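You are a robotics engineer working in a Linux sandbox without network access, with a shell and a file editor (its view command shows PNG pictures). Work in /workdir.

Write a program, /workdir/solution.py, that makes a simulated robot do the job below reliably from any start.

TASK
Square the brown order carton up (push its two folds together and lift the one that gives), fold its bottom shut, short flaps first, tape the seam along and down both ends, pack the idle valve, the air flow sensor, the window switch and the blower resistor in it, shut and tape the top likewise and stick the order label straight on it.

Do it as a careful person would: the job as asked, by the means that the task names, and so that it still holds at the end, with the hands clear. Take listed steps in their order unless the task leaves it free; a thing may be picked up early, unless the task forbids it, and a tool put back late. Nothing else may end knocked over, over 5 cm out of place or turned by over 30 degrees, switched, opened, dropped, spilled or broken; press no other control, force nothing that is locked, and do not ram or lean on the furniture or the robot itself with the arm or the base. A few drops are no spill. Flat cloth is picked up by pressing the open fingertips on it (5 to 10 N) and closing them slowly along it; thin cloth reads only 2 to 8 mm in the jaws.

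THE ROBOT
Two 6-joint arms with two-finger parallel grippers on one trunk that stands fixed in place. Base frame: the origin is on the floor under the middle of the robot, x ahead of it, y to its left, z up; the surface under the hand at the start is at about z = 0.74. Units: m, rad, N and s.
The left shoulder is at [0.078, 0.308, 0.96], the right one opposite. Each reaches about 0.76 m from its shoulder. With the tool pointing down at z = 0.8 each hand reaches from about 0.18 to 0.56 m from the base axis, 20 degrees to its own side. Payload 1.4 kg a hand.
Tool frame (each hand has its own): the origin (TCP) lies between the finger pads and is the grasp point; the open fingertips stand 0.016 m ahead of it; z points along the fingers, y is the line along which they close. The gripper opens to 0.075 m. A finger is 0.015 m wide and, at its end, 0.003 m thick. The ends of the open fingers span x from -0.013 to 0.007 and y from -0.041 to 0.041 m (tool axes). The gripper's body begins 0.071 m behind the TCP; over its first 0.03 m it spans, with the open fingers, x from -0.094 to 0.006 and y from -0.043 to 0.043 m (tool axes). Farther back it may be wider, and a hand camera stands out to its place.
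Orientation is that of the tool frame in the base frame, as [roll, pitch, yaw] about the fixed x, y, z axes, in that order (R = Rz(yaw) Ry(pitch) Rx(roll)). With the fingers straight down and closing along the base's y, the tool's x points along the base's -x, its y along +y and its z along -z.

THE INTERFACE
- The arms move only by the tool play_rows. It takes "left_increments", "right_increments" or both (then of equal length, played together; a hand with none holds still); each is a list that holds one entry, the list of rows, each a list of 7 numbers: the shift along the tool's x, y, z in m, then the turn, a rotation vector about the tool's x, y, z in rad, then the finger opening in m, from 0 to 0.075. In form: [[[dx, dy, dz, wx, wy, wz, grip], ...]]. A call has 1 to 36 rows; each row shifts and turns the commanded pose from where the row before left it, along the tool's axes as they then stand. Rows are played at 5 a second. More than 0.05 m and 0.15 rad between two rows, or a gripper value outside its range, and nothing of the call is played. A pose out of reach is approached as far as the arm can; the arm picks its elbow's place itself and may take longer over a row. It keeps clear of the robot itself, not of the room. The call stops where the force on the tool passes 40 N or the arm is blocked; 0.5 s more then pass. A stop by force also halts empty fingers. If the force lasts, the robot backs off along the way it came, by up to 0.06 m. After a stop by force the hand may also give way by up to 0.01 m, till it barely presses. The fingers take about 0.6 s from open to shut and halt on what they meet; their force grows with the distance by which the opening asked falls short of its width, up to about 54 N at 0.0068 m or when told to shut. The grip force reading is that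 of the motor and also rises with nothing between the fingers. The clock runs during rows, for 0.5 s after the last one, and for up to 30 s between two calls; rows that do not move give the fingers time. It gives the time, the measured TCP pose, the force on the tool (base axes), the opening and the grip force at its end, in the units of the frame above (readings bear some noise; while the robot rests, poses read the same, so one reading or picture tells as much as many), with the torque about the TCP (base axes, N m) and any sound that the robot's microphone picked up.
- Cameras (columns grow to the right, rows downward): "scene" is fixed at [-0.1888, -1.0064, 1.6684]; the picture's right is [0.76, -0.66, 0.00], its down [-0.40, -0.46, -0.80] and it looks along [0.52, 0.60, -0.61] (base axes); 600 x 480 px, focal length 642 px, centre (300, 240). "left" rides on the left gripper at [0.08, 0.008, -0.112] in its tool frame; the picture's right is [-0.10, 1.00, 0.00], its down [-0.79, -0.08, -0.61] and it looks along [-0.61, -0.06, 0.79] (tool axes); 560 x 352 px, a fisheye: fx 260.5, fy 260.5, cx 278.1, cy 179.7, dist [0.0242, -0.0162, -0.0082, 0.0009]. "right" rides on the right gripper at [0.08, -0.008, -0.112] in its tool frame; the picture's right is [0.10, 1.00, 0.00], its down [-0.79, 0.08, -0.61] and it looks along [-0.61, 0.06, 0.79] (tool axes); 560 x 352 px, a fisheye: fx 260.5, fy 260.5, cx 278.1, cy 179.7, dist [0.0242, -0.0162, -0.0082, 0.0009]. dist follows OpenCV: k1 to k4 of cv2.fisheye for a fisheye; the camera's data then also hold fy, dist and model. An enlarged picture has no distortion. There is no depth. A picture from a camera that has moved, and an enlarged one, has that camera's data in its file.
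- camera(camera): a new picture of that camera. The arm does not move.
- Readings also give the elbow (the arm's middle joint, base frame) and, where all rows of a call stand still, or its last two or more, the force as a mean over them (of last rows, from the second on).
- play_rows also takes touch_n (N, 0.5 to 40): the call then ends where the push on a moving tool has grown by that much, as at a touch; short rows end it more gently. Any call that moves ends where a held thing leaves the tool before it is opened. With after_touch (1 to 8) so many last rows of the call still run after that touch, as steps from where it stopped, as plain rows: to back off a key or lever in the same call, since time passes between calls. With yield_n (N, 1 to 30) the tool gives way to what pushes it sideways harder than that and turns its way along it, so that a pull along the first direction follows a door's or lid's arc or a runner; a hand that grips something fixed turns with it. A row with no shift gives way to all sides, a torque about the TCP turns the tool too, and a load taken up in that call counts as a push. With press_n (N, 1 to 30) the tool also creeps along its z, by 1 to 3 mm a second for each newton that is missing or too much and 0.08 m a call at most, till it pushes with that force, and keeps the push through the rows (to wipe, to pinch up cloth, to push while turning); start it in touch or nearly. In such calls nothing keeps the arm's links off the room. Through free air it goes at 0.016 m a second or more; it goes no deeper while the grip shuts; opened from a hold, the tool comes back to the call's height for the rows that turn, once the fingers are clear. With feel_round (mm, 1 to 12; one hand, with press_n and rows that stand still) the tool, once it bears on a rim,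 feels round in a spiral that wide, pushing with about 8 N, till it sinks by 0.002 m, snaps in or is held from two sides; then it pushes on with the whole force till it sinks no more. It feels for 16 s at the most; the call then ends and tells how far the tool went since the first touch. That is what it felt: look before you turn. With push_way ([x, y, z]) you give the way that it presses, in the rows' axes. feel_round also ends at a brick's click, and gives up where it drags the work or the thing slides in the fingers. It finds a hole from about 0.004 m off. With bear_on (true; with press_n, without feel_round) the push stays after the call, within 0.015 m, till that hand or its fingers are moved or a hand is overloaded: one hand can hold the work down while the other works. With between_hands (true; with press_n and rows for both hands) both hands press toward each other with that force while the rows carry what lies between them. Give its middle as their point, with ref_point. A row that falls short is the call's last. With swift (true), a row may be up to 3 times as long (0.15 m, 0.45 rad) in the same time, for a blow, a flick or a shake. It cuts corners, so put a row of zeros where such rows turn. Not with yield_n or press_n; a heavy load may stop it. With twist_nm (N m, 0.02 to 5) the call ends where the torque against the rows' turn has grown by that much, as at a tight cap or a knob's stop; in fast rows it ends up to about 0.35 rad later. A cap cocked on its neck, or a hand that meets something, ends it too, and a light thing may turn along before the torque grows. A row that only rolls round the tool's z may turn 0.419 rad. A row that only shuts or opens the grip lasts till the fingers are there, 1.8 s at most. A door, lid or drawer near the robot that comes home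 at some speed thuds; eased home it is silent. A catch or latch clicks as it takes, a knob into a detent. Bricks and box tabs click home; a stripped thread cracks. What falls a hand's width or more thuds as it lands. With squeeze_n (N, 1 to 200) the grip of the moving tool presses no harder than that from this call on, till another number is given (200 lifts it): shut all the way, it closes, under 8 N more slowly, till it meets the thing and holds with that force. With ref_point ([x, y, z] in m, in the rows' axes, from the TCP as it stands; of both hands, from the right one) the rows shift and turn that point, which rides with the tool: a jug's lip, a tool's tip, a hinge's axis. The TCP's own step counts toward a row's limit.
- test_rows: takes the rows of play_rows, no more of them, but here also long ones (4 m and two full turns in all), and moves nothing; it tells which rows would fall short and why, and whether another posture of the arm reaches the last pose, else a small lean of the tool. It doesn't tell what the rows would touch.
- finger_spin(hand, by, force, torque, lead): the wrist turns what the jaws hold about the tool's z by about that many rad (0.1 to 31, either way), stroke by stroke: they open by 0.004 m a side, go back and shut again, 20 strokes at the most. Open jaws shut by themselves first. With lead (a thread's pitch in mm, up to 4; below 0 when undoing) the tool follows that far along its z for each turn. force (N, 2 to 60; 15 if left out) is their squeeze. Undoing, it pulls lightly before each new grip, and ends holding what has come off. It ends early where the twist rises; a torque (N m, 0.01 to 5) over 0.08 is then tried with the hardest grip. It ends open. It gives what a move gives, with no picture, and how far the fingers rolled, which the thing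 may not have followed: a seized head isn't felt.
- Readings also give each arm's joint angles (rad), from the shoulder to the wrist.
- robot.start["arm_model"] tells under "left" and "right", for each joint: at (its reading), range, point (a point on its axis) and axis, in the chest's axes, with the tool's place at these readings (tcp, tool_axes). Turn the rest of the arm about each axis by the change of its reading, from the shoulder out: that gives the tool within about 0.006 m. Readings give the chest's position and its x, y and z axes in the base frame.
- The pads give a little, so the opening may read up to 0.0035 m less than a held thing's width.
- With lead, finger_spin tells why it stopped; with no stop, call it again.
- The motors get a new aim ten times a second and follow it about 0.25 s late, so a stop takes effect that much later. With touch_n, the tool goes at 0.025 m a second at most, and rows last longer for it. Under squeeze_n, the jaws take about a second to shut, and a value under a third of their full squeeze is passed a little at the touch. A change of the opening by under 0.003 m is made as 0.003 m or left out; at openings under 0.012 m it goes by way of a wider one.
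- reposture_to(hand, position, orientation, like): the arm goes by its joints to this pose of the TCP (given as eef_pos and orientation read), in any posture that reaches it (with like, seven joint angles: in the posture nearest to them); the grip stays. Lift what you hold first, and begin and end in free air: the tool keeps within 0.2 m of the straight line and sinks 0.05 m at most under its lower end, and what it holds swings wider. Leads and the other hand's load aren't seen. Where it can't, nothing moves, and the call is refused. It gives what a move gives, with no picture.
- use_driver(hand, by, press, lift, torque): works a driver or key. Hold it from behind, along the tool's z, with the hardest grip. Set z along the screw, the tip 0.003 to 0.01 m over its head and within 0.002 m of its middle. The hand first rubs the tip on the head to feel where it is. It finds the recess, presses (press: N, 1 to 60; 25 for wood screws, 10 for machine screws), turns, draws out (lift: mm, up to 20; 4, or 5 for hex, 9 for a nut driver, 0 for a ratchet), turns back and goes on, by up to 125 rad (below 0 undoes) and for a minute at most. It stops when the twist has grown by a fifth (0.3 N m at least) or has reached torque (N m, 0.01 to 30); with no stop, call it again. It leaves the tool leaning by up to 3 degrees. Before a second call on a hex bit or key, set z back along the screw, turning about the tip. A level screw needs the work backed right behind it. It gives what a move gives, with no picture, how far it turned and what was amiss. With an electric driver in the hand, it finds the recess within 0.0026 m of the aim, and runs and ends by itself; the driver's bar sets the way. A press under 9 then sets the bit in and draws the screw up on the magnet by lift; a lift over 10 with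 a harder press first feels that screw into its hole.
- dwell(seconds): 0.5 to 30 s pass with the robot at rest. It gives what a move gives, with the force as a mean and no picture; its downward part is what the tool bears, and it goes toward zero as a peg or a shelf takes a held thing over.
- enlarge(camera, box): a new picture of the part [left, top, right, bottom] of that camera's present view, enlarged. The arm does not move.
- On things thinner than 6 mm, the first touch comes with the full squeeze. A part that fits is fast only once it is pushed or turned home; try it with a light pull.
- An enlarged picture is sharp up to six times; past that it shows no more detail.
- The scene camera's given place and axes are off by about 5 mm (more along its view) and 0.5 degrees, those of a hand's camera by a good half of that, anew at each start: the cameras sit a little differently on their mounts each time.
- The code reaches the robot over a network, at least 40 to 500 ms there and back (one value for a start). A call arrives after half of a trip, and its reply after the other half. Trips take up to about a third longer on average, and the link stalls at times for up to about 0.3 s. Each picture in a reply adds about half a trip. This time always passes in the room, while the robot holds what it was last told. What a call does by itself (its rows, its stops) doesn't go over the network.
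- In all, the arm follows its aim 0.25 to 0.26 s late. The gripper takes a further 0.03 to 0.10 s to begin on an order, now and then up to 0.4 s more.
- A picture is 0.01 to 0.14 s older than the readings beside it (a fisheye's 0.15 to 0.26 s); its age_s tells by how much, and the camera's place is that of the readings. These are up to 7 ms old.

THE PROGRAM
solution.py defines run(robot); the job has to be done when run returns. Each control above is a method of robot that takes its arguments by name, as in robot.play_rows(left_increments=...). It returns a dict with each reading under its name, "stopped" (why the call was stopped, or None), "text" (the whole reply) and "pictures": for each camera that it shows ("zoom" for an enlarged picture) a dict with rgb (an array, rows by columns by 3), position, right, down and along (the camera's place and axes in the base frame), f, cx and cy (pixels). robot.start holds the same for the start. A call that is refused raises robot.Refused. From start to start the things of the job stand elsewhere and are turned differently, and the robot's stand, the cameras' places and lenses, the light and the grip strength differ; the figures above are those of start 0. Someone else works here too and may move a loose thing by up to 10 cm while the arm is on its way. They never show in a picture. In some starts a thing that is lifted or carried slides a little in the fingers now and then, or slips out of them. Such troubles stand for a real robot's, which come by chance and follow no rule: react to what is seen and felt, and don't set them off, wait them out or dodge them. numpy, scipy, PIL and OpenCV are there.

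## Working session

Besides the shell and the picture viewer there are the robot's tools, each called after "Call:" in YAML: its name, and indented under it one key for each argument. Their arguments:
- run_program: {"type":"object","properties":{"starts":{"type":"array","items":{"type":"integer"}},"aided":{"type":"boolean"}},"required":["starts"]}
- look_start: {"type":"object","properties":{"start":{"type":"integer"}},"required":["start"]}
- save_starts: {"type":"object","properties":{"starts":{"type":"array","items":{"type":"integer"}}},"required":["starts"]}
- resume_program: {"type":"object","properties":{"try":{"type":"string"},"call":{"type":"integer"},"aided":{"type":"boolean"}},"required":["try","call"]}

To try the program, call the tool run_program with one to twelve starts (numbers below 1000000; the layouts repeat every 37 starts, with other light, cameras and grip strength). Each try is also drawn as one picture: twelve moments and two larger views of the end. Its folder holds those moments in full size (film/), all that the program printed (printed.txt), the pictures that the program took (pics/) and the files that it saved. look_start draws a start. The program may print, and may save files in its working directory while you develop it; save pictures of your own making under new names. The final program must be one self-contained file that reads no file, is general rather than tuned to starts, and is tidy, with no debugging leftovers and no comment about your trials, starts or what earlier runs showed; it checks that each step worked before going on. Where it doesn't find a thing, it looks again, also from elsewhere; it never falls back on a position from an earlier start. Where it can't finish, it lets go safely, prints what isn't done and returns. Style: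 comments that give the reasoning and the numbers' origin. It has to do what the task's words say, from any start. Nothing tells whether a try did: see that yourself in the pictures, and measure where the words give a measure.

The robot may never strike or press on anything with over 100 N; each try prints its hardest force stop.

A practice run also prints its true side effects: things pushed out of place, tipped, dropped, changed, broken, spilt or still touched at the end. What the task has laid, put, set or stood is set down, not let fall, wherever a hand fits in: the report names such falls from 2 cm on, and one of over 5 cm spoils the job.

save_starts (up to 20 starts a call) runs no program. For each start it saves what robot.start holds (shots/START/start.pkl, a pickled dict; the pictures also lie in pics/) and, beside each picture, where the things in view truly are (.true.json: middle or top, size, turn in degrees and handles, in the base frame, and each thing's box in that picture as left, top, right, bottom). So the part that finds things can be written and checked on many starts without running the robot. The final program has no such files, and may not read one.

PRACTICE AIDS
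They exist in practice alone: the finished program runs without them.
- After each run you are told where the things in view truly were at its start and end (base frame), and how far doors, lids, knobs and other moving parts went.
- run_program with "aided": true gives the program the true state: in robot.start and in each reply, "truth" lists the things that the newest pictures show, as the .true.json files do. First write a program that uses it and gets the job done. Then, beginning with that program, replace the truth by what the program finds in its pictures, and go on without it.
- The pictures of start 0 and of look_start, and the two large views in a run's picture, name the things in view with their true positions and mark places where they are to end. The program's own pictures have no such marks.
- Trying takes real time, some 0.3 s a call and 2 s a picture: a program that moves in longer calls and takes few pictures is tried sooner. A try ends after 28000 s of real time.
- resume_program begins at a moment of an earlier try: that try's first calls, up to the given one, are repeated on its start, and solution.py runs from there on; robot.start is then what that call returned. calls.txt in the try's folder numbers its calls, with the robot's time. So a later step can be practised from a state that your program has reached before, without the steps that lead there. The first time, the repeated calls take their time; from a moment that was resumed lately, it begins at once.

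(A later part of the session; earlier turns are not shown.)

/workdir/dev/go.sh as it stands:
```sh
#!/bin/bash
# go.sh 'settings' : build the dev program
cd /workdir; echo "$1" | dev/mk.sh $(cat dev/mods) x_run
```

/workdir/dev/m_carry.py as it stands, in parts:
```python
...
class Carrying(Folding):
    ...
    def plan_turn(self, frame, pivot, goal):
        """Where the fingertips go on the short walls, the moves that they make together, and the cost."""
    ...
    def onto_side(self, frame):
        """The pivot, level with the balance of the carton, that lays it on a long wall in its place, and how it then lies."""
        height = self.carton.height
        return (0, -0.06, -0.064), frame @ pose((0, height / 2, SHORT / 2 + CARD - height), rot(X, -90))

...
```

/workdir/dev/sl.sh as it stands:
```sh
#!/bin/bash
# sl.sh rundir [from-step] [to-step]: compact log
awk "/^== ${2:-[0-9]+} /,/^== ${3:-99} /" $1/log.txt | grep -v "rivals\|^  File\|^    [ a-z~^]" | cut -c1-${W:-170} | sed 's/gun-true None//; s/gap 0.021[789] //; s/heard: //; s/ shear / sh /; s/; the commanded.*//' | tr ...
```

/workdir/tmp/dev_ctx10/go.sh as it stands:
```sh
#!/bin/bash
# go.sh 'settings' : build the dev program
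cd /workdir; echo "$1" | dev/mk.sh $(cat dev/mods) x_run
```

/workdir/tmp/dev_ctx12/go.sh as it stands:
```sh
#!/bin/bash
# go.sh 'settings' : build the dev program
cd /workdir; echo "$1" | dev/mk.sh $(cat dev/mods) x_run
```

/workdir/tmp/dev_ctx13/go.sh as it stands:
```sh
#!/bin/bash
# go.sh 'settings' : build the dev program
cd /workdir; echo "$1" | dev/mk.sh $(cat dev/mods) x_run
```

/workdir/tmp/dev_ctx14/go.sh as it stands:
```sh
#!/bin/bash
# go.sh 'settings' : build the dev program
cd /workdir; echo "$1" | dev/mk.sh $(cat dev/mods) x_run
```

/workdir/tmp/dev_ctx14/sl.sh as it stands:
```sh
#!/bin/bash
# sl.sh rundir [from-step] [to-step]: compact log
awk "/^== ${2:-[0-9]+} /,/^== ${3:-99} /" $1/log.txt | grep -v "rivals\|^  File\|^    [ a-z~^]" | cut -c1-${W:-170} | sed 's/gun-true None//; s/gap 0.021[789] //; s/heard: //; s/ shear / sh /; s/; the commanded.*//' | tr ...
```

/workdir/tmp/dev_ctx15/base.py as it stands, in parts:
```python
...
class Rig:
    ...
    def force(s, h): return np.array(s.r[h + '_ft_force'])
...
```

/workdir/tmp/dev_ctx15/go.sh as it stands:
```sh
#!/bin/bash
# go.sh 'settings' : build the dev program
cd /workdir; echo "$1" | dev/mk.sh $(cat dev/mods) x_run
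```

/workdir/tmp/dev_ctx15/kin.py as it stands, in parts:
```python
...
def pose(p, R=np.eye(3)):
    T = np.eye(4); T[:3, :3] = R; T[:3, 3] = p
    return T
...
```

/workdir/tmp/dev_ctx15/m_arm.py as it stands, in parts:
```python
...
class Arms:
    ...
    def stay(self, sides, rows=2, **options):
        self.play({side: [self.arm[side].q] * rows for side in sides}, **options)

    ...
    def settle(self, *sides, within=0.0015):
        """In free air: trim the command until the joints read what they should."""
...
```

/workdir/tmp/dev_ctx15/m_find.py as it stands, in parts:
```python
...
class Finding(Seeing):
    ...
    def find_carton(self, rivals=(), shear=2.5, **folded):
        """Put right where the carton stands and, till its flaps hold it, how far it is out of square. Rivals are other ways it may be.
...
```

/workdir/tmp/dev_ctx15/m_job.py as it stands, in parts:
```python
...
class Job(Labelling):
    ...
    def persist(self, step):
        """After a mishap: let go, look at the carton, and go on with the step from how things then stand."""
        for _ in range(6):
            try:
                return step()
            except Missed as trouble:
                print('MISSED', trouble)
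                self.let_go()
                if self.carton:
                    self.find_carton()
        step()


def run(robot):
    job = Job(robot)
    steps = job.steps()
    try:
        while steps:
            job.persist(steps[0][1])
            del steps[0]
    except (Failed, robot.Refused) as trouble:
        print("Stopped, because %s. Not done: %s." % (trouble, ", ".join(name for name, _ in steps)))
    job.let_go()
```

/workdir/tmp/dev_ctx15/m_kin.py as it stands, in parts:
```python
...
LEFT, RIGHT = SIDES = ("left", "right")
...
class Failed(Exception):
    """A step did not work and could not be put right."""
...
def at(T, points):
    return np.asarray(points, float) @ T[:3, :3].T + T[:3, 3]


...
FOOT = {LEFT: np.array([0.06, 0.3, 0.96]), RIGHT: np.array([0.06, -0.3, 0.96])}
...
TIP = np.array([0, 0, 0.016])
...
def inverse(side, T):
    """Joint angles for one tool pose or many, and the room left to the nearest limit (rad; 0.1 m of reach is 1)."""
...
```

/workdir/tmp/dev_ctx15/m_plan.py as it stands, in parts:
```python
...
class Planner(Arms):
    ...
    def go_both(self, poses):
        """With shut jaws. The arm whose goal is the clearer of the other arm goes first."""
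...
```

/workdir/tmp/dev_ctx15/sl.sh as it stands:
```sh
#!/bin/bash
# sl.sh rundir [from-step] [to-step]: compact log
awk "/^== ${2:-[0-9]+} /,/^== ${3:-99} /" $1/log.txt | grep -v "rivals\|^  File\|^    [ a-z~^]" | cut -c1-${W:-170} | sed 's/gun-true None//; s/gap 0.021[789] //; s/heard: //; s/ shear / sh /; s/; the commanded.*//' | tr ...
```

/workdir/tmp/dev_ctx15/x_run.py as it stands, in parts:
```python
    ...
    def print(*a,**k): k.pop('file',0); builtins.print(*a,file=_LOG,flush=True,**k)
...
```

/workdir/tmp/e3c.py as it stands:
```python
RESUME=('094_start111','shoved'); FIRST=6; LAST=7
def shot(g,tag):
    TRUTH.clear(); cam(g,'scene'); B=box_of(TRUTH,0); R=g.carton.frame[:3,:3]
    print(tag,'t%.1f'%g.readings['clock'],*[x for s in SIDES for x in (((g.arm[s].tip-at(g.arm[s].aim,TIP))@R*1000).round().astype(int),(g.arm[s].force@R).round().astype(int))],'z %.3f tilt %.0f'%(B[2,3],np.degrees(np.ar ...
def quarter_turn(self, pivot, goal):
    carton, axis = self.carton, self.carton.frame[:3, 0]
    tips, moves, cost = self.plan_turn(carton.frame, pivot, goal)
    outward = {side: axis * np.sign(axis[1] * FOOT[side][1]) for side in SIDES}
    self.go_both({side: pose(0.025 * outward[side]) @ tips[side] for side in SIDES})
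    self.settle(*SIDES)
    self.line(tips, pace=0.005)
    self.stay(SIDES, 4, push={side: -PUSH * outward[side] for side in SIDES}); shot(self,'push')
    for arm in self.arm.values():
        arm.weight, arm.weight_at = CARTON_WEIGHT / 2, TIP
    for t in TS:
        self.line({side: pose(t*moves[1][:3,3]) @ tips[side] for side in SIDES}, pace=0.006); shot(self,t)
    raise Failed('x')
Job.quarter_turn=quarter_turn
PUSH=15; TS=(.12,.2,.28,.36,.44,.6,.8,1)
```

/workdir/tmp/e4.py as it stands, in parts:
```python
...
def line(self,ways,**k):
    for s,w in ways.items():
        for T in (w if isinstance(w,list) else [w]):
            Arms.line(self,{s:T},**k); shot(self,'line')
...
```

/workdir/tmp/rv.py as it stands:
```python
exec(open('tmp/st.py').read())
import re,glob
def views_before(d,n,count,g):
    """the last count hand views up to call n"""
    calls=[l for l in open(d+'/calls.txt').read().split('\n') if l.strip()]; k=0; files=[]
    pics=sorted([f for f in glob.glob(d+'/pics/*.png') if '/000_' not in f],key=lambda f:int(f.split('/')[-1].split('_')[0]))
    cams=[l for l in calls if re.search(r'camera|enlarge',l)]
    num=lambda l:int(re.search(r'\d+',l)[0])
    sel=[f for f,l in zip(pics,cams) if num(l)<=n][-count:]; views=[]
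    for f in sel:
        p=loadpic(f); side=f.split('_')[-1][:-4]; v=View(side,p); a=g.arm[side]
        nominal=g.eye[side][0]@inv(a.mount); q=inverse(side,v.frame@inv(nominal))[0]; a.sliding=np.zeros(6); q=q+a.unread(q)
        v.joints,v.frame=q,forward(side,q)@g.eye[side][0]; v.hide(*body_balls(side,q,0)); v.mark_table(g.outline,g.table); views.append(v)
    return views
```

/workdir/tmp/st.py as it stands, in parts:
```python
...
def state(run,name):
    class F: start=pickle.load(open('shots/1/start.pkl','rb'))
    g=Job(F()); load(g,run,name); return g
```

```bash
cd /workdir; python3 - <<'E'
s=open('tmp/e3c.py').read()
s=s[:s.index('def quarter_turn')]+'''
def lift(self,pivot,goal,PUSH,TS,up=None):
    carton, axis = self.carton, self.carton.frame[:3, 0]
    tips, moves, cost = self.plan_turn(carton.frame, pivot, goal)
    up=moves[1][:3,3] if up is None else up
    print('tilt test',pivot,PUSH,up)
    outward = {side: axis * np.sign(axis[1] * FOOT[side][1]) for side in SIDES}
    self.go_both({side: pose(0.025 * outward[side]) @ tips[side] for side in SIDES})
    self.settle(*SIDES)
    self.line(tips, pace=0.005)
    self.stay(SIDES, 4, push={side: -PUSH * outward[side] for side in SIDES}); shot(self,'push')
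    for t in TS:
        self.line({side: pose(t*up) @ tips[side] for side in SIDES}, pace=0.006); shot(self,t)
    self.line(tips, pace=0.005)
    self.stay(SIDES, 6, push=dict.fromkeys(SIDES, 0 * Z))
    self.line({side: pose(0.025 * outward[side]) @ tips[side] for side in SIDES})
def quarter_turn(self, pivot, goal):
    lift(self,(0,-.03,-.064),goal,10,(.3,.6,1),.035*Z)
    lift(self,pivot,goal,10,(.2,.3,.4))
    lift(self,pivot,goal,7,(.2,.3,.4))
    lift(self,pivot,goal,10,(.2,.3,.4))
    raise Failed('x')
Job.quarter_turn=quarter_turn
'''
open('tmp/e3d.py','w').write(s)
E
dev/go.sh "$(cat tmp/e3d.py)"
```

```text
(no output)
```

Call:
resume_program:
  try: "094_start111"
  call: 298
  aided: true

```text
start 111: the program ran to its end; ended at 746 s after 77 calls; force stops 0; side effects: none; picture: runs/099_start111/film.png
truly, at the start (base frame, m): brown order carton middle [0.544, -0.247, 0.736], turned -95.0 degrees; idle valve middle [0.576, -0.059, 0.752], turned -118.0 degrees; brown order carton inside top [0.499, -0.244, 0.822], turned -95.0 degrees; air flow sensor middle [0.454, 0.025, 0.747], turned -39.0 degrees; window switch middle [0.559, 0.168, 0.749], turned -175.0 degrees; blower resistor middle [0.638, 0.113, 0.749], turned -89.0 degrees; order label middle [0.75, -0.075, 0.809], turned -99.0 degrees; brown order carton front bottom flap middle [0.45, -0.239, 0.736], turned to 0.0 degrees (shut 90.0, open 0.0); brown order carton back bottom flap middle [0.436, -0.409, 0.745], turned to 0.0 degrees (shut 90.0, open 0.0); brown order carton left bottom flap middle [0.457, -0.205, 0.742], turned to 0.0 degrees (shut 90.0, open 0.0); brown order carton back wall middle [0.529, -0.417, 0.745], turned to 178.0 degrees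 (shut 90.0, open 0.0); brown order carton left wall middle [0.547, -0.212, 0.742], turned to 2.0 degrees (shut 90.0, open 0.0); brown order carton front top flap middle [0.637, -0.256, 0.736], turned to 0.0 degrees (shut 90.0, open 0.0); brown order carton left top flap middle [0.636, -0.22, 0.742], turned to 0.0 degrees (shut 90.0, open 0.0); brown order carton back top flap middle [0.623, -0.425, 0.745], turned to 0.0 degrees (shut 90.0, open 0.0); red tape gun middle [0.542, -0.605, 0.763], turned 5.0 degrees
truly, at the end (base frame, m): brown order carton middle [0.372, -0.295, 0.87], turned -83.0 degrees; idle valve middle [0.576, -0.059, 0.752], turned -118.0 degrees; brown order carton inside top [0.458, -0.285, 0.915], turned -83.0 degrees; air flow sensor middle [0.454, 0.025, 0.747], turned -39.0 degrees; window switch middle [0.559, 0.168, 0.749], turned -175.0 degrees; blower resistor middle [0.638, 0.113, 0.749], turned -89.0 degrees; order label middle [0.75, -0.075, 0.809], turned -99.0 degrees; brown order carton front bottom flap middle [0.415, -0.29, 0.921], turned to 90.1 degrees (shut 90.0, open 0.0); brown order carton right bottom flap middle [0.468, -0.364, 0.917], turned to 89.9 degrees (shut 90.0, open 0.0); brown order carton right wall middle [0.473, -0.407, 0.87], turned to 89.1 degrees (shut 90.0, open 0.0); brown order carton back bottom flap middle [0.502, -0.282, 0.921], turned to 90.1 degrees (shut 90.0, open 0.0); brown order carton left bottom flap middle [0.449, -0.208, 0.917], turned to 89.9 degrees (shut 90.0, open 0.0); brown order carton front top flap middle [0.373, -0.294, 0.776], turned to 1.6 degrees (shut 90.0, open 0.0); brown order carton right top flap middle [0.472, -0.407, 0.78], turned to 0.1 degrees (shut 90.0, open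 0.0); brown order carton back wall middle [0.545, -0.277, 0.87], turned to 90.9 degrees (shut 90.0, open 0.0); brown order carton left wall middle [0.444, -0.165, 0.87], turned to 89.1 degrees (shut 90.0, open 0.0)
truly, parts that move: brown order carton front bottom flap turns from 90 (shut) to 0 (open) degrees: 0 at the start, 0 to 90.2 on the way, 90.1 at the end; brown order carton back bottom flap turns from 90 (shut) to 0 (open) degrees: 0 at the start, 0 to 90.2 on the way, 90.1 at the end; brown order carton left bottom flap turns from 90 (shut) to 0 (open) degrees: 0 at the start, 0 to 90 on the way, 89.9 at the end; brown order carton back wall turns from 90 (shut) to 0 (open) degrees: 178 at the start, 90.8 to 178 on the way, 90.9 at the end; brown order carton left wall turns from 90 (shut) to 0 (open) degrees: 2 at the start, 2 to 89.2 on the way, 89.1 at the end; brown order carton front top flap turns from 90 (shut) to 0 (open) degrees: 0 at the start, 0 to 1.7 on the way, 1.6 at the end; brown order carton left top flap turns from 90 (shut) to 0 (open) degrees: 0 at the start, 0 to 0.2 on the way, 0.1 at the end; brown order carton back top flap turns from 90 (shut) to 0 (open) degrees: 0 at the start, 0 to 0 on the way, 0 at the end
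FAILED step 6 x
```

```bash
cd /workdir; grep "tilt\|>>" $(ls -d runs/*_start111 | tail -1)/log.txt
```

```text
tilt test (0, -0.03, -0.064) 10 [0.    0.    0.035]
push t662.1 [2 0 2] [-12  -2   1] [-5 -2  0] [12  1 -2] z 0.870 tilt 0 [0.0, 0.0]
0.3 t663.3 [3 1 1] [-9  2 -3] [-4 -1  1] [10  0 -3] z 0.878 tilt 5 [0.0, 0.0]
0.6 t664.5 [3 1 2] [-9  1 -2] [-4 -1  2] [ 9  0 -3] z 0.886 tilt 12 [0.0, 0.0]
1 t665.9 [2 1 1] [-9  0 -2] [-5 -2  2] [ 9  0 -3] z 0.894 tilt 22 [0.0, 0.0]
tilt test (0, -0.06, -0.064) 10 [0.088  0.0135 0.0856]
push t681.4 [2 0 5] [-14  -4   2] [-4  0 -1] [14  1 -2] z 0.870 tilt 0 [0.0, 0.0]
0.2 t683.2 [4 0 9] [-14  -6   0] [-3  0 -1] [10  0 -3] z 0.880 tilt 7 [0.0, 0.0]
0.3 t684.6 [ 5  2 10] [-15  -6   1] [-4  0 -2] [10 -1 -4] z 0.884 tilt 11 [0.0, 0.0]
0.4 t686.0 [ 5  1 10] [-14  -5   0] [-4  1  0] [ 8 -1 -3] z 0.889 tilt 16 [0.0, 0.0]
tilt test (0, -0.06, -0.064) 7 [0.088  0.0135 0.0856]
push t700.0 [1 0 0] [-11  -3   2] [-4 -2 -5] [ 8  0 -1] z 0.870 tilt 0 [0.0, 0.0]
0.2 t701.9 [4 1 5] [-11  -6   1] [-3 -2 -3] [ 8 -1 -4] z 0.870 tilt 0 [0.0, 0.0]
0.3 t703.3 [4 1 5] [-11  -5   1] [-3 -1 -4] [ 6 -1 -4] z 0.870 tilt 0 [0.0, 0.0]
0.4 t704.7 [4 1 6] [-10  -6   2] [-3 -1 -4] [ 6 -1 -3] z 0.870 tilt 0 [0.0, 0.0]
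tilt test (0, -0.06, -0.064) 10 [0.088  0.0135 0.0856]
push t719.0 [ 2 -1  2] [-15  -3   1] [-4  0 -2] [12  1 -2] z 0.870 tilt 0 [0.0, 0.0]
0.2 t720.9 [5 1 8] [-15  -6   1] [-3  0 -5] [10 -1 -3] z 0.880 tilt 7 [0.0, 0.0]
0.3 t722.3 [ 5 -1  7] [-14  -6   0] [-3 -1 -5] [10 -1 -3] z 0.885 tilt 12 [0.0, 0.0]
0.4 t723.7 [5 0 9] [-13  -5   0] [-3  0 -5] [10 -1 -3] z 0.873 tilt 1 [0.0, 0.0]
```

```bash
cd /workdir; python3 - <<'E'
s=open('tmp/e3d.py').read()
s=s[:s.index('def quarter_turn')].replace("print('tilt test',pivot,PUSH,up)","print('tilt test',pivot,PUSH,round(cost,1),[(-axis*np.sign(axis[1] * FOOT[s][1])@tips[s][:3,:3]).round(2) for s in SIDES])").replace("; shot(self,'push')","").replace("*[x for s in SIDES for x in (((g.arm[s].tip-at(g.arm[s].aim,TIP))@R*1000).round().astype(int),(g.arm[s].force@R).round().astype(int))]","*[((g.arm[s].tip-at(g.arm[s].aim,TIP))@R*1000).round().astype(int) for s in SIDES]").replace("[g.arm[s].gap for s in SIDES]","B[:2,3].round(3)")+'''    self.find_carton()
_att=attitudes; FIL=[None]
def attitudes(side,*a,**k):
    R=_att(side,*a,**k)
    if FIL[0] and sys._getframe(1).f_code.co_name=='plan_turn':
        n=-sys._getframe(1).f_locals['outward']; R=R[FIL[0](*(n@R).T)]
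    return R
def quarter_turn(self, pivot, goal):
    P=(0,-.06,-.064)
    for p,push,f in ((P,7,None),(P,7,lambda x,y,z:abs(y)<.12),((0,-.04,-.05),7,None),(P,7,lambda x,y,z:z>.85),(P,7,lambda x,y,z:x<0),(P,4,None)):
        FIL[0]=f
        try: lift(self,p,self.onto_side(self.carton.frame)[1],push,(.2,.4))
        except Failed as e: print('tilt',e)
    raise Failed('x')
Job.quarter_turn=quarter_turn
'''
open('tmp/e3e.py','w').write(s)
E
dev/go.sh "$(cat tmp/e3e.py)"
```

```text
(no output)
```

Call:
resume_program:
  try: "094_start111"
  call: 298
  aided: true

```text
start 111: the program ran to its end; ended at 812 s after 98 calls; force stops 0; side effects: none; picture: runs/100_start111/film.png
truly, at the start (base frame, m): brown order carton middle [0.544, -0.247, 0.736], turned -95.0 degrees; idle valve middle [0.576, -0.059, 0.752], turned -118.0 degrees; brown order carton inside top [0.499, -0.244, 0.822], turned -95.0 degrees; air flow sensor middle [0.454, 0.025, 0.747], turned -39.0 degrees; window switch middle [0.559, 0.168, 0.749], turned -175.0 degrees; blower resistor middle [0.638, 0.113, 0.749], turned -89.0 degrees; order label middle [0.75, -0.075, 0.809], turned -99.0 degrees; brown order carton front bottom flap middle [0.45, -0.239, 0.736], turned to 0.0 degrees (shut 90.0, open 0.0); brown order carton back bottom flap middle [0.436, -0.409, 0.745], turned to 0.0 degrees (shut 90.0, open 0.0); brown order carton left bottom flap middle [0.457, -0.205, 0.742], turned to 0.0 degrees (shut 90.0, open 0.0); brown order carton back wall middle [0.529, -0.417, 0.745], turned to 178.0 degrees (shut 90.0, open 0.0); brown order carton left wall middle [0.547, -0.212, 0.742], turned to 2.0 degrees (shut 90.0, open 0.0); brown order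 carton front top flap middle [0.637, -0.256, 0.736], turned to 0.0 degrees (shut 90.0, open 0.0); brown order carton left top flap middle [0.636, -0.22, 0.742], turned to 0.0 degrees (shut 90.0, open 0.0); brown order carton back top flap middle [0.623, -0.425, 0.745], turned to 0.0 degrees (shut 90.0, open 0.0); red tape gun middle [0.542, -0.605, 0.763], turned 5.0 degrees
truly, at the end (base frame, m): brown order carton middle [0.419, -0.285, 0.87], turned -86.0 degrees; idle valve middle [0.576, -0.059, 0.752], turned -118.0 degrees; brown order carton inside top [0.506, -0.279, 0.915], turned -86.0 degrees; air flow sensor middle [0.454, 0.025, 0.747], turned -39.0 degrees; window switch middle [0.559, 0.168, 0.749], turned -175.0 degrees; blower resistor middle [0.638, 0.113, 0.749], turned -89.0 degrees; order label middle [0.75, -0.075, 0.809], turned -99.0 degrees; brown order carton front bottom flap middle [0.462, -0.282, 0.921], turned to 90.1 degrees (shut 90.0, open 0.0); brown order carton right bottom flap middle [0.512, -0.359, 0.917], turned to 89.9 degrees (shut 90.0, open 0.0); brown order carton right wall middle [0.515, -0.402, 0.87], turned to 89.2 degrees (shut 90.0, open 0.0); brown order carton back bottom flap middle [0.549, -0.278, 0.921], turned to 90.1 degrees (shut 90.0, open 0.0); brown order carton left bottom flap middle [0.5, -0.202, 0.917], turned to 89.8 degrees (shut 90.0, open 0.0); brown order carton front top flap middle [0.42, -0.285, 0.776], turned to 1.2 degrees (shut 90.0, open 0.0); brown order carton right top flap middle [0.514, -0.402, 0.78], turned to -0.0 degrees (shut 90.0, open 0.0)
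truly, parts that move: brown order carton front bottom flap turns from 90 (shut) to 0 (open) degrees: 0 at the start, 0 to 90.2 on the way, 90.1 at the end; brown order carton back bottom flap turns from 90 (shut) to 0 (open) degrees: 0 at the start, 0 to 90.2 on the way, 90.1 at the end; brown order carton left bottom flap turns from 90 (shut) to 0 (open) degrees: 0 at the start, 0 to 90 on the way, 89.8 at the end; brown order carton back wall turns from 90 (shut) to 0 (open) degrees: 178 at the start, 90.8 to 178 on the way, 90.8 at the end; brown order carton left wall turns from 90 (shut) to 0 (open) degrees: 2 at the start, 2 to 89.2 on the way, 89.2 at the end; brown order carton front top flap turns from 90 (shut) to 0 (open) degrees: 0 at the start, 0 to 1.3 on the way, 1.2 at the end; brown order carton left top flap turns from 90 (shut) to 0 (open) degrees: 0 at the start, 0 to 0.2 on the way, 0.2 at the end; brown order carton back top flap turns from 90 (shut) to 0 (open) degrees: 0 at the start, 0 to 1 on the way, 1 at the end
FAILED step 6 x
```

```bash
cd /workdir; grep "tilt\|>>" $(ls -d runs/*_start111 | tail -1)/log.txt | sed 's/array//g'
```

```text
tilt test (0, -0.06, -0.064) 7 0.0 [([ 0.38, -0.47,  0.79]), ([ 0.52, -0.48,  0.7 ])]
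0.2 t663.7 [5 2 9] [-1 -3  2] z 0.870 tilt 0 [ 0.503 -0.284]
0.4 t665.5 [5 2 9] [-2 -2  1] z 0.870 tilt 0 [ 0.503 -0.283]
tilt test (0, -0.06, -0.064) 7 111.5 [([-0.31, -0.05,  0.95]), ([0.7 , 0.04, 0.71])]
0.2 t691.1 [ 1  2 -1] [-4 -2  1] z 0.880 tilt 6 [ 0.521 -0.282]
0.4 t693.0 [ 1  1 -3] [-5 -2  1] z 0.888 tilt 14 [ 0.54  -0.278]
tilt test (0, -0.04, -0.05) 7 0.0 [([ 0.44, -0.44,  0.79]), ([0.39, 0.62, 0.68])]
0.2 t721.1 [ 5  1 10] [-3  1  3] z 0.881 tilt 8 [ 0.524 -0.282]
0.4 t722.7 [ 5  0 10] [-3  1  1] z 0.888 tilt 14 [ 0.54 -0.28]
tilt test (0, -0.06, -0.064) 7 143.2 [([0.07, 0.45, 0.89]), ([-0.38,  0.32,  0.87])]
tilt the right arm cannot reach
tilt test (0, -0.06, -0.064) 7 0.1 [([-0.08,  0.41,  0.91]), ([-0.06,  0.67,  0.74])]
0.2 t750.9 [ 4 -1  6] [-3 -3  3] z 0.882 tilt 9 [ 0.525 -0.281]
0.4 t752.7 [ 5 -1  8] [-4 -4 -2] z 0.888 tilt 15 [ 0.543 -0.28 ]
tilt test (0, -0.06, -0.064) 4 0.0 [([ 0.45, -0.42,  0.79]), ([ 0.59, -0.47,  0.66])]
0.2 t782.7 [ 4 -2  7] [-1  1  6] z 0.870 tilt 0 [ 0.506 -0.282]
0.4 t784.7 [ 4 -2  7] [-2  0  2] z 0.870 tilt 0 [ 0.506 -0.281]
```

```bash
cd /workdir; cat > tmp/t1.py <<'E'
import builtins
exec(open('tmp/rv.py').read())
P=builtins.print
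for d in sorted(glob.glob('runs/094_start*')+glob.glob('runs/082_start*')):
    log=open(d+'/log.txt').read()
    for m in list(re.finditer(r'SAVED (shoved\S*)',log))[:3]:
        rest=log[m.end():m.end()+700]; z=re.search(r' z (\[.*\])',rest)
        try: g=state(d[5:],m[1]); tips,_,c=g.plan_turn(g.carton.frame,*g.onto_side(g.carton.frame))
        except Exception as e: P(d,e); continue
        ax=g.carton.frame[:3,0]
        P(d[5:],*[(-ax*np.sign(ax[1]*FOOT[s][1])@tips[s][:3,:3]).round(2) for s in SIDES],re.search(r'\[\(.*\)\]',rest)[0],np.degrees(inverse(RIGHT,tips[RIGHT])[0][4:]).round(),z and z[1][-7:])
E
dev/go.sh ''; python3 tmp/t1.py
```

```text
082_start42 [0.15 0.62 0.77] [ 0.42 -0.68  0.6 ] [(-27, 58, 52)] [58. 52.] 0.  1.]
082_start47 [0.13 0.62 0.78] [0.34 0.78 0.53] [(10, 71, -44)] [ 71. -44.]   0.03]
082_start50 [ 0.14 -0.61  0.78] [ 0.51 -0.6   0.62] [(-18, 63, 52)] [63. 52.]   0.  ]
082_start53 [ 0.1  -0.59  0.8 ] [0.43 0.58 0.69] [(-23, 59, -49)] [ 59. -49.]  -0.  ]
082_start60 [0.29 0.64 0.71] [ 0.43 -0.64  0.63] [(-25, 59, 53)] [59. 53.] 0. -1.]
082_start60 [0.29 0.64 0.71] [ 0.41 -0.69  0.59] [(-26, 59, 53)] [59. 53.]  -0.31]
082_start62 [ 0.52 -0.5   0.69] [ 0.64 -0.35  0.69] [(-2, 56, 65)] [56. 65.] 0. -1.]
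082_start62 [ 0.37 -0.41  0.83] [ 0.64 -0.34  0.69] [(-2, 56, 66)] [56. 66.] 0. -1.]
082_start62 [ 0.64 -0.38  0.67] [ 0.63 -0.21  0.75] [(-2, 56, 65)] [56. 65.] 0. -1.]
082_start64 [ 0.16 -0.6   0.79] [ 0.58 -0.5   0.64] [(-11, 67, 49)] [67. 49.] 0. -1.]
082_start64 [ 0.15 -0.6   0.78] [ 0.58 -0.49  0.65] [(-10, 67, 50)] [67. 50.] 0. -1.]
082_start64 [ 0.13 -0.61  0.78] [0.59 0.5  0.64] [(5, 71, -19)] [ 71. -19.]  -0.84]
082_start83 [ 0.13 -0.63  0.77] [0.33 0.63 0.7 ] [(-13, 64, -48)] [ 64. -48.] 0.  1.]
094_start100 [ 0.08 -0.63  0.77] [ 0.58 -0.51  0.64] [(-15, 51, 61)] [51. 61.]   0.3 ]
094_start101 [ 0.17 -0.65  0.74] [ 0.56 -0.36  0.75] [(-12, 67, 48)] [67. 48.]   0.04]
094_start102 [ 0.18 -0.59  0.79] [ 0.58 -0.47  0.66] [(-27, 58, 36)] [58. 36.] 0. -1.]
094_start102 [ 0.6  -0.43  0.68] [0.14 0.68 0.72] [(-9, 52, -36)] [ 52. -36.]   0.11]
094_start103 [ 0.51 -0.38  0.77] [0.15 0.64 0.75] [(8, 71, -46)] [ 71. -46.]   0.26]
094_start104 [ 0.31 -0.61  0.73] [ 0.6  -0.43  0.67] [(-14, 52, 63)] [52. 63.]  -0.01]
094_start107 [0.11 0.63 0.77] [ 0.41 -0.71  0.58] [(-28, 58, 50)] [58. 50.]   0.13]
094_start108 [ 0.09 -0.63  0.77] [0.12 0.83 0.54] [(12, 71, -56)] [ 71. -56.]   0.09]
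094_start109 [0.3  0.64 0.71] [ 0.38 -0.78  0.5 ] [(-23, 59, 56)] [59. 56.]   0.  ]
094_start110 [0.28 0.64 0.72] [ 0.39 -0.74  0.54] [(-27, 58, 52)] [58. 52.]   0.02]
094_start111 [ 0.38 -0.47  0.79] [ 0.52 -0.48  0.7 ] [(-19, 63, 50)] [63. 50.] 0. -1.]
094_start111 [ 0.59 -0.31  0.75] [0.66 0.21 0.72] [(-11, 52, 20)] [52. 20.] 0. -1.]
094_start111 [ 0.64 -0.14  0.76] [0.64 0.13 0.76] [(-13, 52, 34)] [52. 34.] 0. -1.]
```

```bash
cd /workdir; cat dev/m_tape.py
```

```text
# ------------------------------------------------------------------ taping

ROLLING = 7.0                                 # N; the tape takes from about 4 N on
RIPS = 14                                     # one for each 0.025 of tape that takes: two on each end and ten along the seam


def gun_grip(slant, rolled=False, along=-0.052):
    """The tool in the gun's frame: on the handle, slant degrees to it, and if rolled with the camera towards the nose."""
    return pose((along, HANDLE_Y, -0.003), frame_zy(rot(Y, slant) @ X, -Y if rolled else Y))


def gun_at(along, height, lean):
    """The gun in the carton's frame, its roller over the seam, its handle leaning towards the near end."""
    R = frame_zx(-Y, rot(Y, -lean) @ -Z)
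    return held_at((along, 0, height), R, ROLLER)


# Where the roller goes, as place along the seam, height over it and the handle's lean: up the far end,
# along the seam and down the near end. There the handle has to lean over, or the roll would meet the carton.
OFF_WALL, OFF_TOP = LONG / 2 + CARD + ROLLER_RADIUS, CARD / 2 + ROLLER_RADIUS
UP = [(OFF_WALL, -0.037, 0), (OFF_WALL, -0.01, 5)]
ALONG = [(0.112, OFF_TOP, 15), (0.04, OFF_TOP, 20), (-0.02, OFF_TOP, 24), (-0.07, OFF_TOP, 32), (-0.109, OFF_TOP, 40)]
DOWN = [(-OFF_WALL, -0.014, 52), (-OFF_WALL, -0.034, 52)]
OUTERMOST = [(0.165, -0.037, 0), (0.138, 0.025, 12), (-0.15, 0.022, 52), (-0.137, -0.06, 52), (-0.142, -0.06, 27), (-0.17, -0.04, 32)]
CUT = (42, 36, 31, 27, 23)                    # as the handle is raised, the blade meets the tape at about 36 degrees
TAPING_GRIP = gun_grip(75, True)
PLAIN_GRIPS = np.array([gun_grip(slant, False, along) for along in (-0.052, -0.085, -0.12) for slant in (75, 90, 60, 45, 32)])


def gun_load(grip):
    return np.c_[at(inv(grip), GUN_BALLS[:, :3]), GUN_BALLS[:, 3]]


class Taping(Carrying):

    def taping_costs(self, frames):
        """How hard the taping is with the carton in each frame. The left arm has to pass the gun on the
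        seam's left, so the seam points about at its shoulder, and the right arm must not come round the far end."""
        left, right = (np.linalg.inv(frames) @ (*FOOT[side], 1) for side in SIDES)
        costs = over(length(left[:, :2]) - 0.62, 0.06) + over(-left[:, 1], 0.07) + over(right[:, 0] + 0.1, 0.04)
        poses = frames[costs < 30, None] @ [gun_at(*station) @ TAPING_GRIP for station in UP + ALONG[::4] + DOWN + OUTERMOST]
        costs[costs < 30] += self.strain(RIGHT, poses, self.boxes("carton", "gun"), opening=0.022, alone=True, load=gun_load(TAPING_GRIP)[2:])[1].max(1)
        return np.minimum(costs, 30) + over(0.07 - self.room_round(frames, hull(self.carton.height)), 0.035)

    def working_costs(self, frames):
        """The same, if the carton drifts as it does while its flaps are folded: by some 0.02 and 6 degrees."""
        return np.mean([self.taping_costs(frames @ standing(0, y, yaw, 0)) for y, yaw in product((-0.015, 0.015), (-4, 8))], 0)

    def workplace(self):
        """Where the carton stands best, and the cost there."""
        places = self.places(range(-80, 1, 5))[0]
        places = places[np.argsort(self.taping_costs(places))[:300]]
        costs = self.working_costs(places) + 2 * remoteness(places, self.carton.frame)
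        note(self, RIGHT, [places[costs.argmin()] @ gun_at(*UP[0]) @ TAPING_GRIP], [costs.min()])
        return places[costs.argmin()], costs.min()

    def to_workplace(self, costs_of):
        for attempt in range(9):
            now = costs_of(self.carton.frame[None])[0] if self.carton.frame[2, 2] > 0.5 else np.inf
            print('  work cost %.1f' % now)
            if now < 1.2:
                return
            goal, best = self.workplace()
            if now < 1.2 * best + 0.8 + 0.3 * attempt:
                return
            self.move_towards(goal)
        raise Failed("the carton cannot be brought within reach")

    def fold_flaps(self):
        """Once one long flap is down, it holds both short ones."""
        for attempt in range(6):
            if self.carton.folded[RIGHT] >= 45:
                if self.fold_long_flap(LEFT):
                    return
                continue
            self.to_workplace(self.working_costs)
            for edge in ENDS:
                self.stroke_flap(edge)
                self.find_carton(**{edge: 60 if self.carton.folded[edge] == 0 else 80})
            self.squeeze_crease(FAR, 160, 4 + 5 * attempt)
            self.find_carton(far=90)
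            self.to_workplace(self.working_costs)
            save(self, 'short%d' % self.packed)
            if self.fold_long_flap(RIGHT):
                self.carton.folded[NEAR] = 85
        raise Failed("the long flaps do not fold")

    def look_for_gun(self):
        self.solids["gun"], views = gun_boxes(self.gun), []
        points = np.vstack(corners_of(self.solids["gun"]))
        self.make_room(RIGHT)
        for again in range(5):
            views.append(self.look_at(RIGHT, points, 0.3 + 0.05 * again, again))
            with suppress(Failed):
                if again:
                    return self.find_gun(views[-2:])
        raise Failed("the tape gun is not in sight")

    def grip_costs(self, places, grips):
        """For the gun lying in each place, how hard each grip is."""
        poses = (places[:, None] @ grips).reshape(-1, 4, 4)
        costs = [self.strain(RIGHT, pose(z * Z) @ poses, self.boxes("gun"), touching=6, opening=0.06, alone=True)[1] for z in (0, 0.05)]
        return np.maximum(*costs).reshape(len(places), -1) + 0.07 * np.arange(len(grips))

    def shift_gun(self, place):
        costs = self.grip_costs(np.array([self.gun, place]), PLAIN_GRIPS).max(0)
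        note(self, RIGHT, [self.gun @ PLAIN_GRIPS[costs.argmin()]], [costs.min()])
        self.take_gun(PLAIN_GRIPS[costs.argmin()])
        self.lay_gun(place)
        self.look_for_gun()

    def shifting_costs(self, places):
        """How hard it is to lay the gun in each place, with a grip that also suits it where it lies."""
        taking = self.grip_costs(self.gun[None], PLAIN_GRIPS)[0]
        best = np.argsort(taking)[:3]
        return np.maximum(self.grip_costs(places, PLAIN_GRIPS[best]), taking[best]).min(1)

    def lay_gun_ready(self):
        """For taping the hand has to hold the gun the other way round, which the wrist seldom allows where it lies.
        So it is first laid down turned, well clear of the carton. If its handle is out of reach, it is dragged nearer."""
        for _ in range(3):
            if self.shifting_costs(self.gun[None])[0] > 3.5:
                self.gun = self.draw_in(self.gun, self.solids["gun"], GUN_TOP, 14, lambda places: self.grip_costs(places, PLAIN_GRIPS).min(1))
                self.look_for_gun()
        places = all_standing(np.arange(0.27, 0.6, 0.03), np.arange(-0.78, -0.35, 0.03), range(0, 101, 10), self.gun[2, 3])
        corners = at_each(places, np.vstack(corners_of(gun_boxes(pose()))))
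        room = {name: np.min([box.distance(corners).min(1) for box in boxes], 0) for name, boxes in self.solids.items() if boxes and name != "gun"}
        costs = (self.grip_costs(places, TAPING_GRIP[None])[:, 0] + self.shifting_costs(places) + 2 * remoteness(places, self.gun)
                 + over(0.02 - within(self.outline, corners).min(1), 0.03) + over(0.17 - room["carton"], 0.06)
                 + over(0.05 - np.min([*room.values()], 0), 0.02))
        note(self, RIGHT, [places[costs.argmin()] @ TAPING_GRIP], [costs.min()])
        self.shift_gun(places[costs.argmin()])

    def clear_gun(self):
        """It is picked up early if it cramps the hand that lifts the fold."""
        if self.plan_opening(self.flat)[3] > 1.3 and min(box.distance(at(self.flat, FOLDS[1])) for box in self.solids["gun"]) < 0.12:
            self.look_for_gun()
            self.lay_gun_ready()

    def return_gun(self):
        """It is laid as near to its old place as the arm reaches, and dragged the rest of the way."""
        inward = unit((FOOT[RIGHT] - self.gun_home[:3, 3]) * (1, 1, 0))
        places = pose(np.arange(0, 0.12, 0.015)[:, None] * inward) @ self.gun_home
        self.look_for_gun()
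        for attempt in range(5):
            distance, turn = apart(self.gun, self.gun_home)
            if distance < 0.02 + 0.005 * attempt and turn < 0.15 + 0.07 * attempt:
                return
            k = (self.shifting_costs(places) + 40 * remoteness(places, self.gun_home)).argmin()
            if k > 1 and distance < 0.015 * k + 0.02 and turn < 0.2:
                self.drag({RIGHT: np.linspace(at(self.gun, GUN_TOP), at(self.gun_home, GUN_TOP), 3)}, 14, self.boxes("gun"))
                self.gun = self.gun_home
                self.look_for_gun()
            else:
                self.shift_gun(places[k])
        print("The tape gun is not quite back in its place.")

    def take_gun(self, grip):
        arm, T = self.arm[RIGHT], self.gun @ grip
        self.go(RIGHT, pose(0.05 * Z) @ T, 0.06)
        handle = Patch(self.look(RIGHT), "red", T[:3, 3], 0.15).under([at(self.gun, GUN_SHAPE[1])])
        print('  handle %.2f' % agreement(handle), np.abs(handle).sum())
        if agreement(handle) < -0.1:
            raise Missed("the tape gun has been moved")
        self.line({RIGHT: T}, pace=0.012)
        self.settle(RIGHT)
        self.grasp(RIGHT, (0.018, 0.026), 200)
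        self.gun_hold, into_tool = grip, inv(grip)
        arm.weight, arm.weight_at, arm.push_at = GUN_WEIGHT, at(into_tool, GUN_BALANCE), at(into_tool, ROLLER)
        arm.load = gun_load(grip)
        del self.solids["gun"]
        self.line({RIGHT: pose(0.03 * Z) @ T}, pace=0.012)
        gun_error(self)

    def lay_gun(self, place):
        grip = inv(self.gun) @ self.arm[RIGHT].taken_at
        self.make_room(RIGHT)
        self.set_down(RIGHT, [pose(z * Z) @ place @ grip for z in (0.045, 0)])
        self.expect_gun(place)

    def rolling(self, station):
        return self.carton.frame @ gun_at(*station) @ self.gun_hold

    def find_gun_in_hand(self):
        """It may have slid between the jaws. The hand's camera shows the dark groove round the roll's hub."""
        self.wait(0.5)
        view = View(RIGHT, self.call("camera", camera=RIGHT)["pictures"][RIGHT])
        view.frame = TAPING_GRIP @ self.eye[RIGHT][0]
        dark = cv2.GaussianBlur(cv2.morphologyEx(view.light, cv2.MORPH_BLACKHAT, np.ones((9, 9))), (0, 0), 1.5)
        slips = grid(range(-15, 25), np.arange(-1.5, 2, 0.5), range(-22, 16)) / 1000
        darkness = view.sample(dark, GROOVE + slips[:, None]).mean(1)
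        print('  in hand %.2f' % darkness.max(), slips[darkness.argmax()] * 1000)
        DRY or cv2.imwrite('hand%04d.png' % NCALL[0], view.rgb[..., ::-1])
        if darkness.max() < 0.5:              # it is about 0.85 on the groove
            raise Missed("the tape gun has slid in the jaws")
        self.gun_hold = pose(-slips[darkness.argmax()]) @ TAPING_GRIP
        self.arm[RIGHT].push_at = at(inv(self.gun_hold), ROLLER)

    def holding_pose(self, options, opening, lift, stations, *also):
        boxes = self.boxes("carton") + self.carton.boxes(**SHUT)
        taken = swept(RIGHT, [self.carton.frame @ gun_at(*station) @ TAPING_GRIP for station in stations], gun_load(TAPING_GRIP))
        return self.beside(LEFT, options, lift, boxes, opening, np.vstack([taken, *also]))

    def hold_flaps(self):
        """The long flaps spring back to 45 degrees. The right hand lays its fingers across both edges and presses
        straight down, so that the carton stays put. Then the left takes over, with a finger on each flap."""
        across = pose(0.018 * self.carton.frame[:3, 1]) @ self.plan_stroke(RIGHT, LEFT, [79], True, 0.04)[0][0]
        along, skew, lean, turned = grid((-0.075, -0.06, -0.045), range(-20, 21, 10), range(-30, 61, 5), (1, -1)).T
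        (ahead, aside), lean, opening = arm_plane(np.radians(skew)), np.radians(lean)[:, None], 0.055
        R = frame_zy(np.sin(lean) * ahead - np.cos(lean) * Z, turned[:, None] * aside)
        options, above = self.carton.frame @ held_at(along[:, None] * X + CARD / 2 * Z, R), pose((FLAP + 0.005) * Z)
        T = self.holding_pose(options, opening, FLAP, UP + ALONG[:2], swept(RIGHT, [across, above @ across]))
        note(self, RIGHT, [across], [0])
        self.go_both({LEFT: above @ T, RIGHT: above @ across})
        self.settle(*SIDES, within=0.003)
        self.line({RIGHT: pose(0.045 * Z) @ across}, pace=0.012)
        self.line({RIGHT: across}, pace=0.004, push={RIGHT: -12 * Z})
        trace(self, RIGHT, 'across')
        if self.arm[RIGHT].tip[2] > at(across, TIP)[2] + 0.025:
            raise Missed("the long flaps do not shut")
        self.line({LEFT: pose(0.03 * Z) @ T}, pace=0.015, grip={LEFT: opening})
        self.line({LEFT: T}, pace=0.004, push={LEFT: -18 * Z})
        trace(self, LEFT, 'hold')
        self.line({RIGHT: pose(0.05 * Z) @ across}, pace=0.008, push={RIGHT: 0 * Z})
        trace(self, LEFT, 'alone')
        self.find_carton(**SHUT)

    def hold_beside(self):
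        """The shut left hand on the left flap, near its wall."""
        spots = at(self.carton.frame, grid((-0.06, -0.02, 0.02), (0.055, 0.068), [CARD / 2]))
        options = np.concatenate([held_at(spot, attitudes(LEFT, spot, range(10, 61, 5), rolls=range(-90, 91, 30))) for spot in spots])
        T = self.holding_pose(options, 0, 0.025, ALONG[1:] + DOWN + [(-0.14, -0.06, 27)])
        self.line({LEFT: pose(0.03 * Z) @ self.arm[LEFT].aim}, pace=0.006, push={LEFT: 0 * Z})
        self.go(LEFT, pose(0.025 * Z) @ T, 0)
        self.line({LEFT: T}, pace=0.006)
        self.stay([LEFT], 5, push={LEFT: -16 * Z})

    def roller(self):
        """Where it is, in the carton's frame."""
        return at(inv(self.carton.frame) @ self.arm[RIGHT].tool, self.arm[RIGHT].push_at)

    def press_roller(self, station, push):
        self.line({RIGHT: self.rolling(station)}, pace=0.005)
        self.stay([RIGHT], 4, push={RIGHT: self.carton.frame[:3, :3] @ push})
        gun_error(self, 1)

    def roll(self, *stations):
        """The drag bends the wrist aside, by about 0.006 for each newton. So the hand pushes back towards the seam."""
        for station in stations:
            back = np.clip(-self.roller()[1] / 0.006, -2, 2) * self.carton.frame[:3, 1]
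            self.line({RIGHT: self.rolling(station)}, pace=0.005, push={RIGHT: self.arm[RIGHT].push + back})
            gun_error(self, 1)

    def swing(self, *stations):
        """Round a corner through the air, for the roller would jump off the edge."""
        self.line({RIGHT: self.rolling(stations[0])}, pace=0.003, push={RIGHT: 0 * Z})
        self.line({RIGHT: [*map(self.rolling, stations[1:])]}, pace=0.008)

    def check_strip(self, rips):
        if self.heard.count("rip") < rips or "snap" in self.heard:
            self.line({RIGHT: pose(0.06 * Z) @ self.arm[RIGHT].aim}, pace=0.005, push={RIGHT: 0 * Z})
            raise Missed("the tape has not taken")

    def lay_strip(self):
        """The tape rips off its roll as it takes, and snaps when it is cut. Tells whether one whole strip was heard."""
        self.go(RIGHT, self.rolling(OUTERMOST[0]))
        self.find_gun_in_hand()
        self.line({RIGHT: self.rolling(OUTERMOST[0])})
        self.settle(RIGHT)
        self.heard = ""
        self.press_roller(UP[0], -6 * X)
        self.roll(UP[1])
        # The touch tells where the ends are; the joints give unseen by 0.005 under this push.
        self.carton.frame = self.carton.frame @ pose(np.clip(self.roller()[0] - OFF_WALL + 0.006, -0.015, 0.025) * X)
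        self.swing((0.14, 0, 8), (0.138, 0.025, 12), (0.112, 0.028, 15))
        self.press_roller(ALONG[0], -ROLLING * Z)
        self.roll(ALONG[1])
        self.check_strip(3)
        self.hold_beside()
        self.roll(*ALONG[2:])
        self.check_strip(9)
        self.swing((-0.12, 0.025, 42), (-0.145, 0.022, 52), (-0.15, -0.014, 52))
        wanted = max(self.heard.count("rip") + 2, RIPS)
        self.press_roller(DOWN[0], 6 * X)
        self.roll(DOWN[1])
        depth = DOWN[-1][1]
        for _ in range(7):
            if self.heard.count("rip") < wanted and "snap" not in self.heard:
                depth -= 0.006
                self.line({RIGHT: self.rolling((-OFF_WALL, depth, 52))}, rest=1)
        gun_error(self)
        for k, lean in enumerate(CUT):
            self.line({RIGHT: self.rolling((-OFF_WALL - 0.0015 * k, depth - 0.003 * (k + 1), lean))}, pace=0.006, rest=1)
            gun_error(self)
            if self.heard.endswith("snap"):
                break
        self.swing((-0.155, depth - 0.01, 32), (-0.17, -0.04, 32))
        self.line({LEFT: pose(0.04 * Z) @ self.arm[LEFT].aim}, pace=0.006, push={LEFT: 0 * Z})
        return max(strip.count("rip") for strip in self.heard.split("snap")) >= RIPS

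    def tape_seam(self):
        """The tape only takes within half its width of the seam. After two failures the gun is also aimed a little aside."""
        for aside in (0, 0, 0.007, -0.007) * 3:
            self.to_workplace(self.taping_costs)
            self.look_for_gun()
            if self.grip_costs(self.gun[None], TAPING_GRIP[None])[0, 0] > 1.5:
                self.lay_gun_ready()
            whole = False; save(self, 'ready%d' % self.packed)
            try:
                self.hold_flaps()
                self.carton.frame = self.carton.frame @ pose(aside * Y)
                self.take_gun(TAPING_GRIP)
                whole = self.lay_strip()
                self.lay_gun(self.gun)
            except Missed as trouble:
                print('MISSED', trouble)
                self.let_go()
                self.look_for_gun()
            sprung = Carton(self.carton.frame, self.carton.height, self.carton.shear, {**SHUT, LEFT: 45, RIGHT: 45})
            if self.find_carton([sprung], **SHUT) > 0.3 and self.carton.folded == SHUT and whole:
                self.taped = True
                return
        raise Failed("the tape does not take")
```

```bash
cd /workdir; dev/sl.sh runs/094_start108 9 11 | sed -E 's/\[[0-9]+\] gap [^|]*\|//g; s/ \[\([-0-9, ()]*\)\]//g; s/(left the tool)[^|]*/\1/g' | cut -c1-3300
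```

```text
== 9 taping the top [526] t=1178| work cost 0.4| gun [532] match 0.98 [0.487 -0.638 0.769] 22 [6 8 -10] 2.5|SAVED ready4 after call 532 t=1189|beside left[0.59 1025.24]|hold_flaps right[0]| r across err [6 4 28] [-8 -1 23]|MISSED the long flaps do not shut| gun [549] match 0.96 [0.484 -0.64 0.769] 21 [3 6 -10] 2.3| seen [550] t=1229 match 0.954 [0.512 -0.193 0.792] yaw -45.4 sh 0.0 moved [12 -7] | true btf=46 ftf=50 ltf=88 rtf=88 lw=91 [-4 4 -10] 1.6| work cost 0.8| gun [556] match 0.99 [0.482 -0.638 0.769] 21 [1 8 -10] 1.7|SAVED ready4_556 after call 556 t=1236|beside left[0.23 1039.15]|hold_flaps right[0]| r across err [-0 -2 -9] [3 2 12]| l hold err [-12 7 -5] [-1 2 24]| l alone err [-12 7 -5] [-0 1 25]| seen [569] t=1264 match 0.995 [0.508 -0.194 0.792] yaw -49.9 sh 0.0 moved [-4 -0] | true btf=90 ftf=90 ltf=90 rtf=90 lw=91 [-1 12 -10] 1.0| handle 0.63 1159.5355|  >> [579] stopped in row 9 (right hand): the held thing left the tool|MISSED stopped in row 9 (right hand): the held thing left the tool| gun [593] match 0.96 [0.548 -0.668 0.769] 52 [1 9 -10] 2.1| seen [594] t=1313 match 0.961 [0.507 -0.202 0.792] yaw -49.2 sh 0.0 moved [-1 -8] | true btf=53 ftf=53 ltf=88 rtf=88 lw=91 [-2 4 -10] 1.6| work cost 0.8| gun [600] match 0.98 [0.548 -0.667 0.769] 52 [1 10 -10] 1.6| draw in: 462.0 to 1.3, reach 0.2 [-0.1 0.075 0 ]|drag right[0.23 1125 ]| r there err [-15 7 -2] [5 -4 14]| gun [614] match 0.97 [0.425 -0.578 0.769] 44 [2 6 -10] 2.4|lay_gun_ready right[0.16]|shift_gun right[0]| handle 0.46 1303.1116| [623] roller [274 -162 -40] F [0 -0 -6] | r down 0.0218 err [1 0 2] [1 1 -0]| gun [635] match -0.27 [1.053 -0.885 0.769] 160 [617 -313 -122] 106.2| gun [638] match 0.99 [0.512 -0.799 0.769] 86 [64 -99 -249] 113.6|SAVED ready4_638 after call 638 t=1384|beside left[0.23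 1040.49]|hold_flaps right[0]| r across err [8 -14 -8] [2 -2 8]| l hold err [-10 2 -4] [-1 -0 24]| >> [648] stopped in row 8 (right hand): the held thing left the tool|MISSED stopped in row 8 (right hand): the held thing left the tool| gun [662] match -0.14 [0.928 -0.48 0.769] -8 [328 -310 -10] -57.6| gun [665] match -0.17 [0.937 -0.835 0.769] -19 [337 -665 -10] -68.9| gun [668] match -0.39 [0.841 -0.795 0.769] -34 [241 -625 -10] -84.1| gun [671] match -0.93 [0.888 -0.708 0.769] -4 [288 -538 -10] -53.8|Traceback (most recent call last):|<run_path>.Missed: stopped in row 8 (right hand): the held thing left the tool||During handling of the above exception, another exception occurred:||Traceback (most recent call last):|<run_path>.Failed: the tape gun is not in sight|| t=1461.7 btf=53 ftf=53 ltf=88 box [0.439 -0.091 0.802] yaw -23.2 z [0 0 1]|
```

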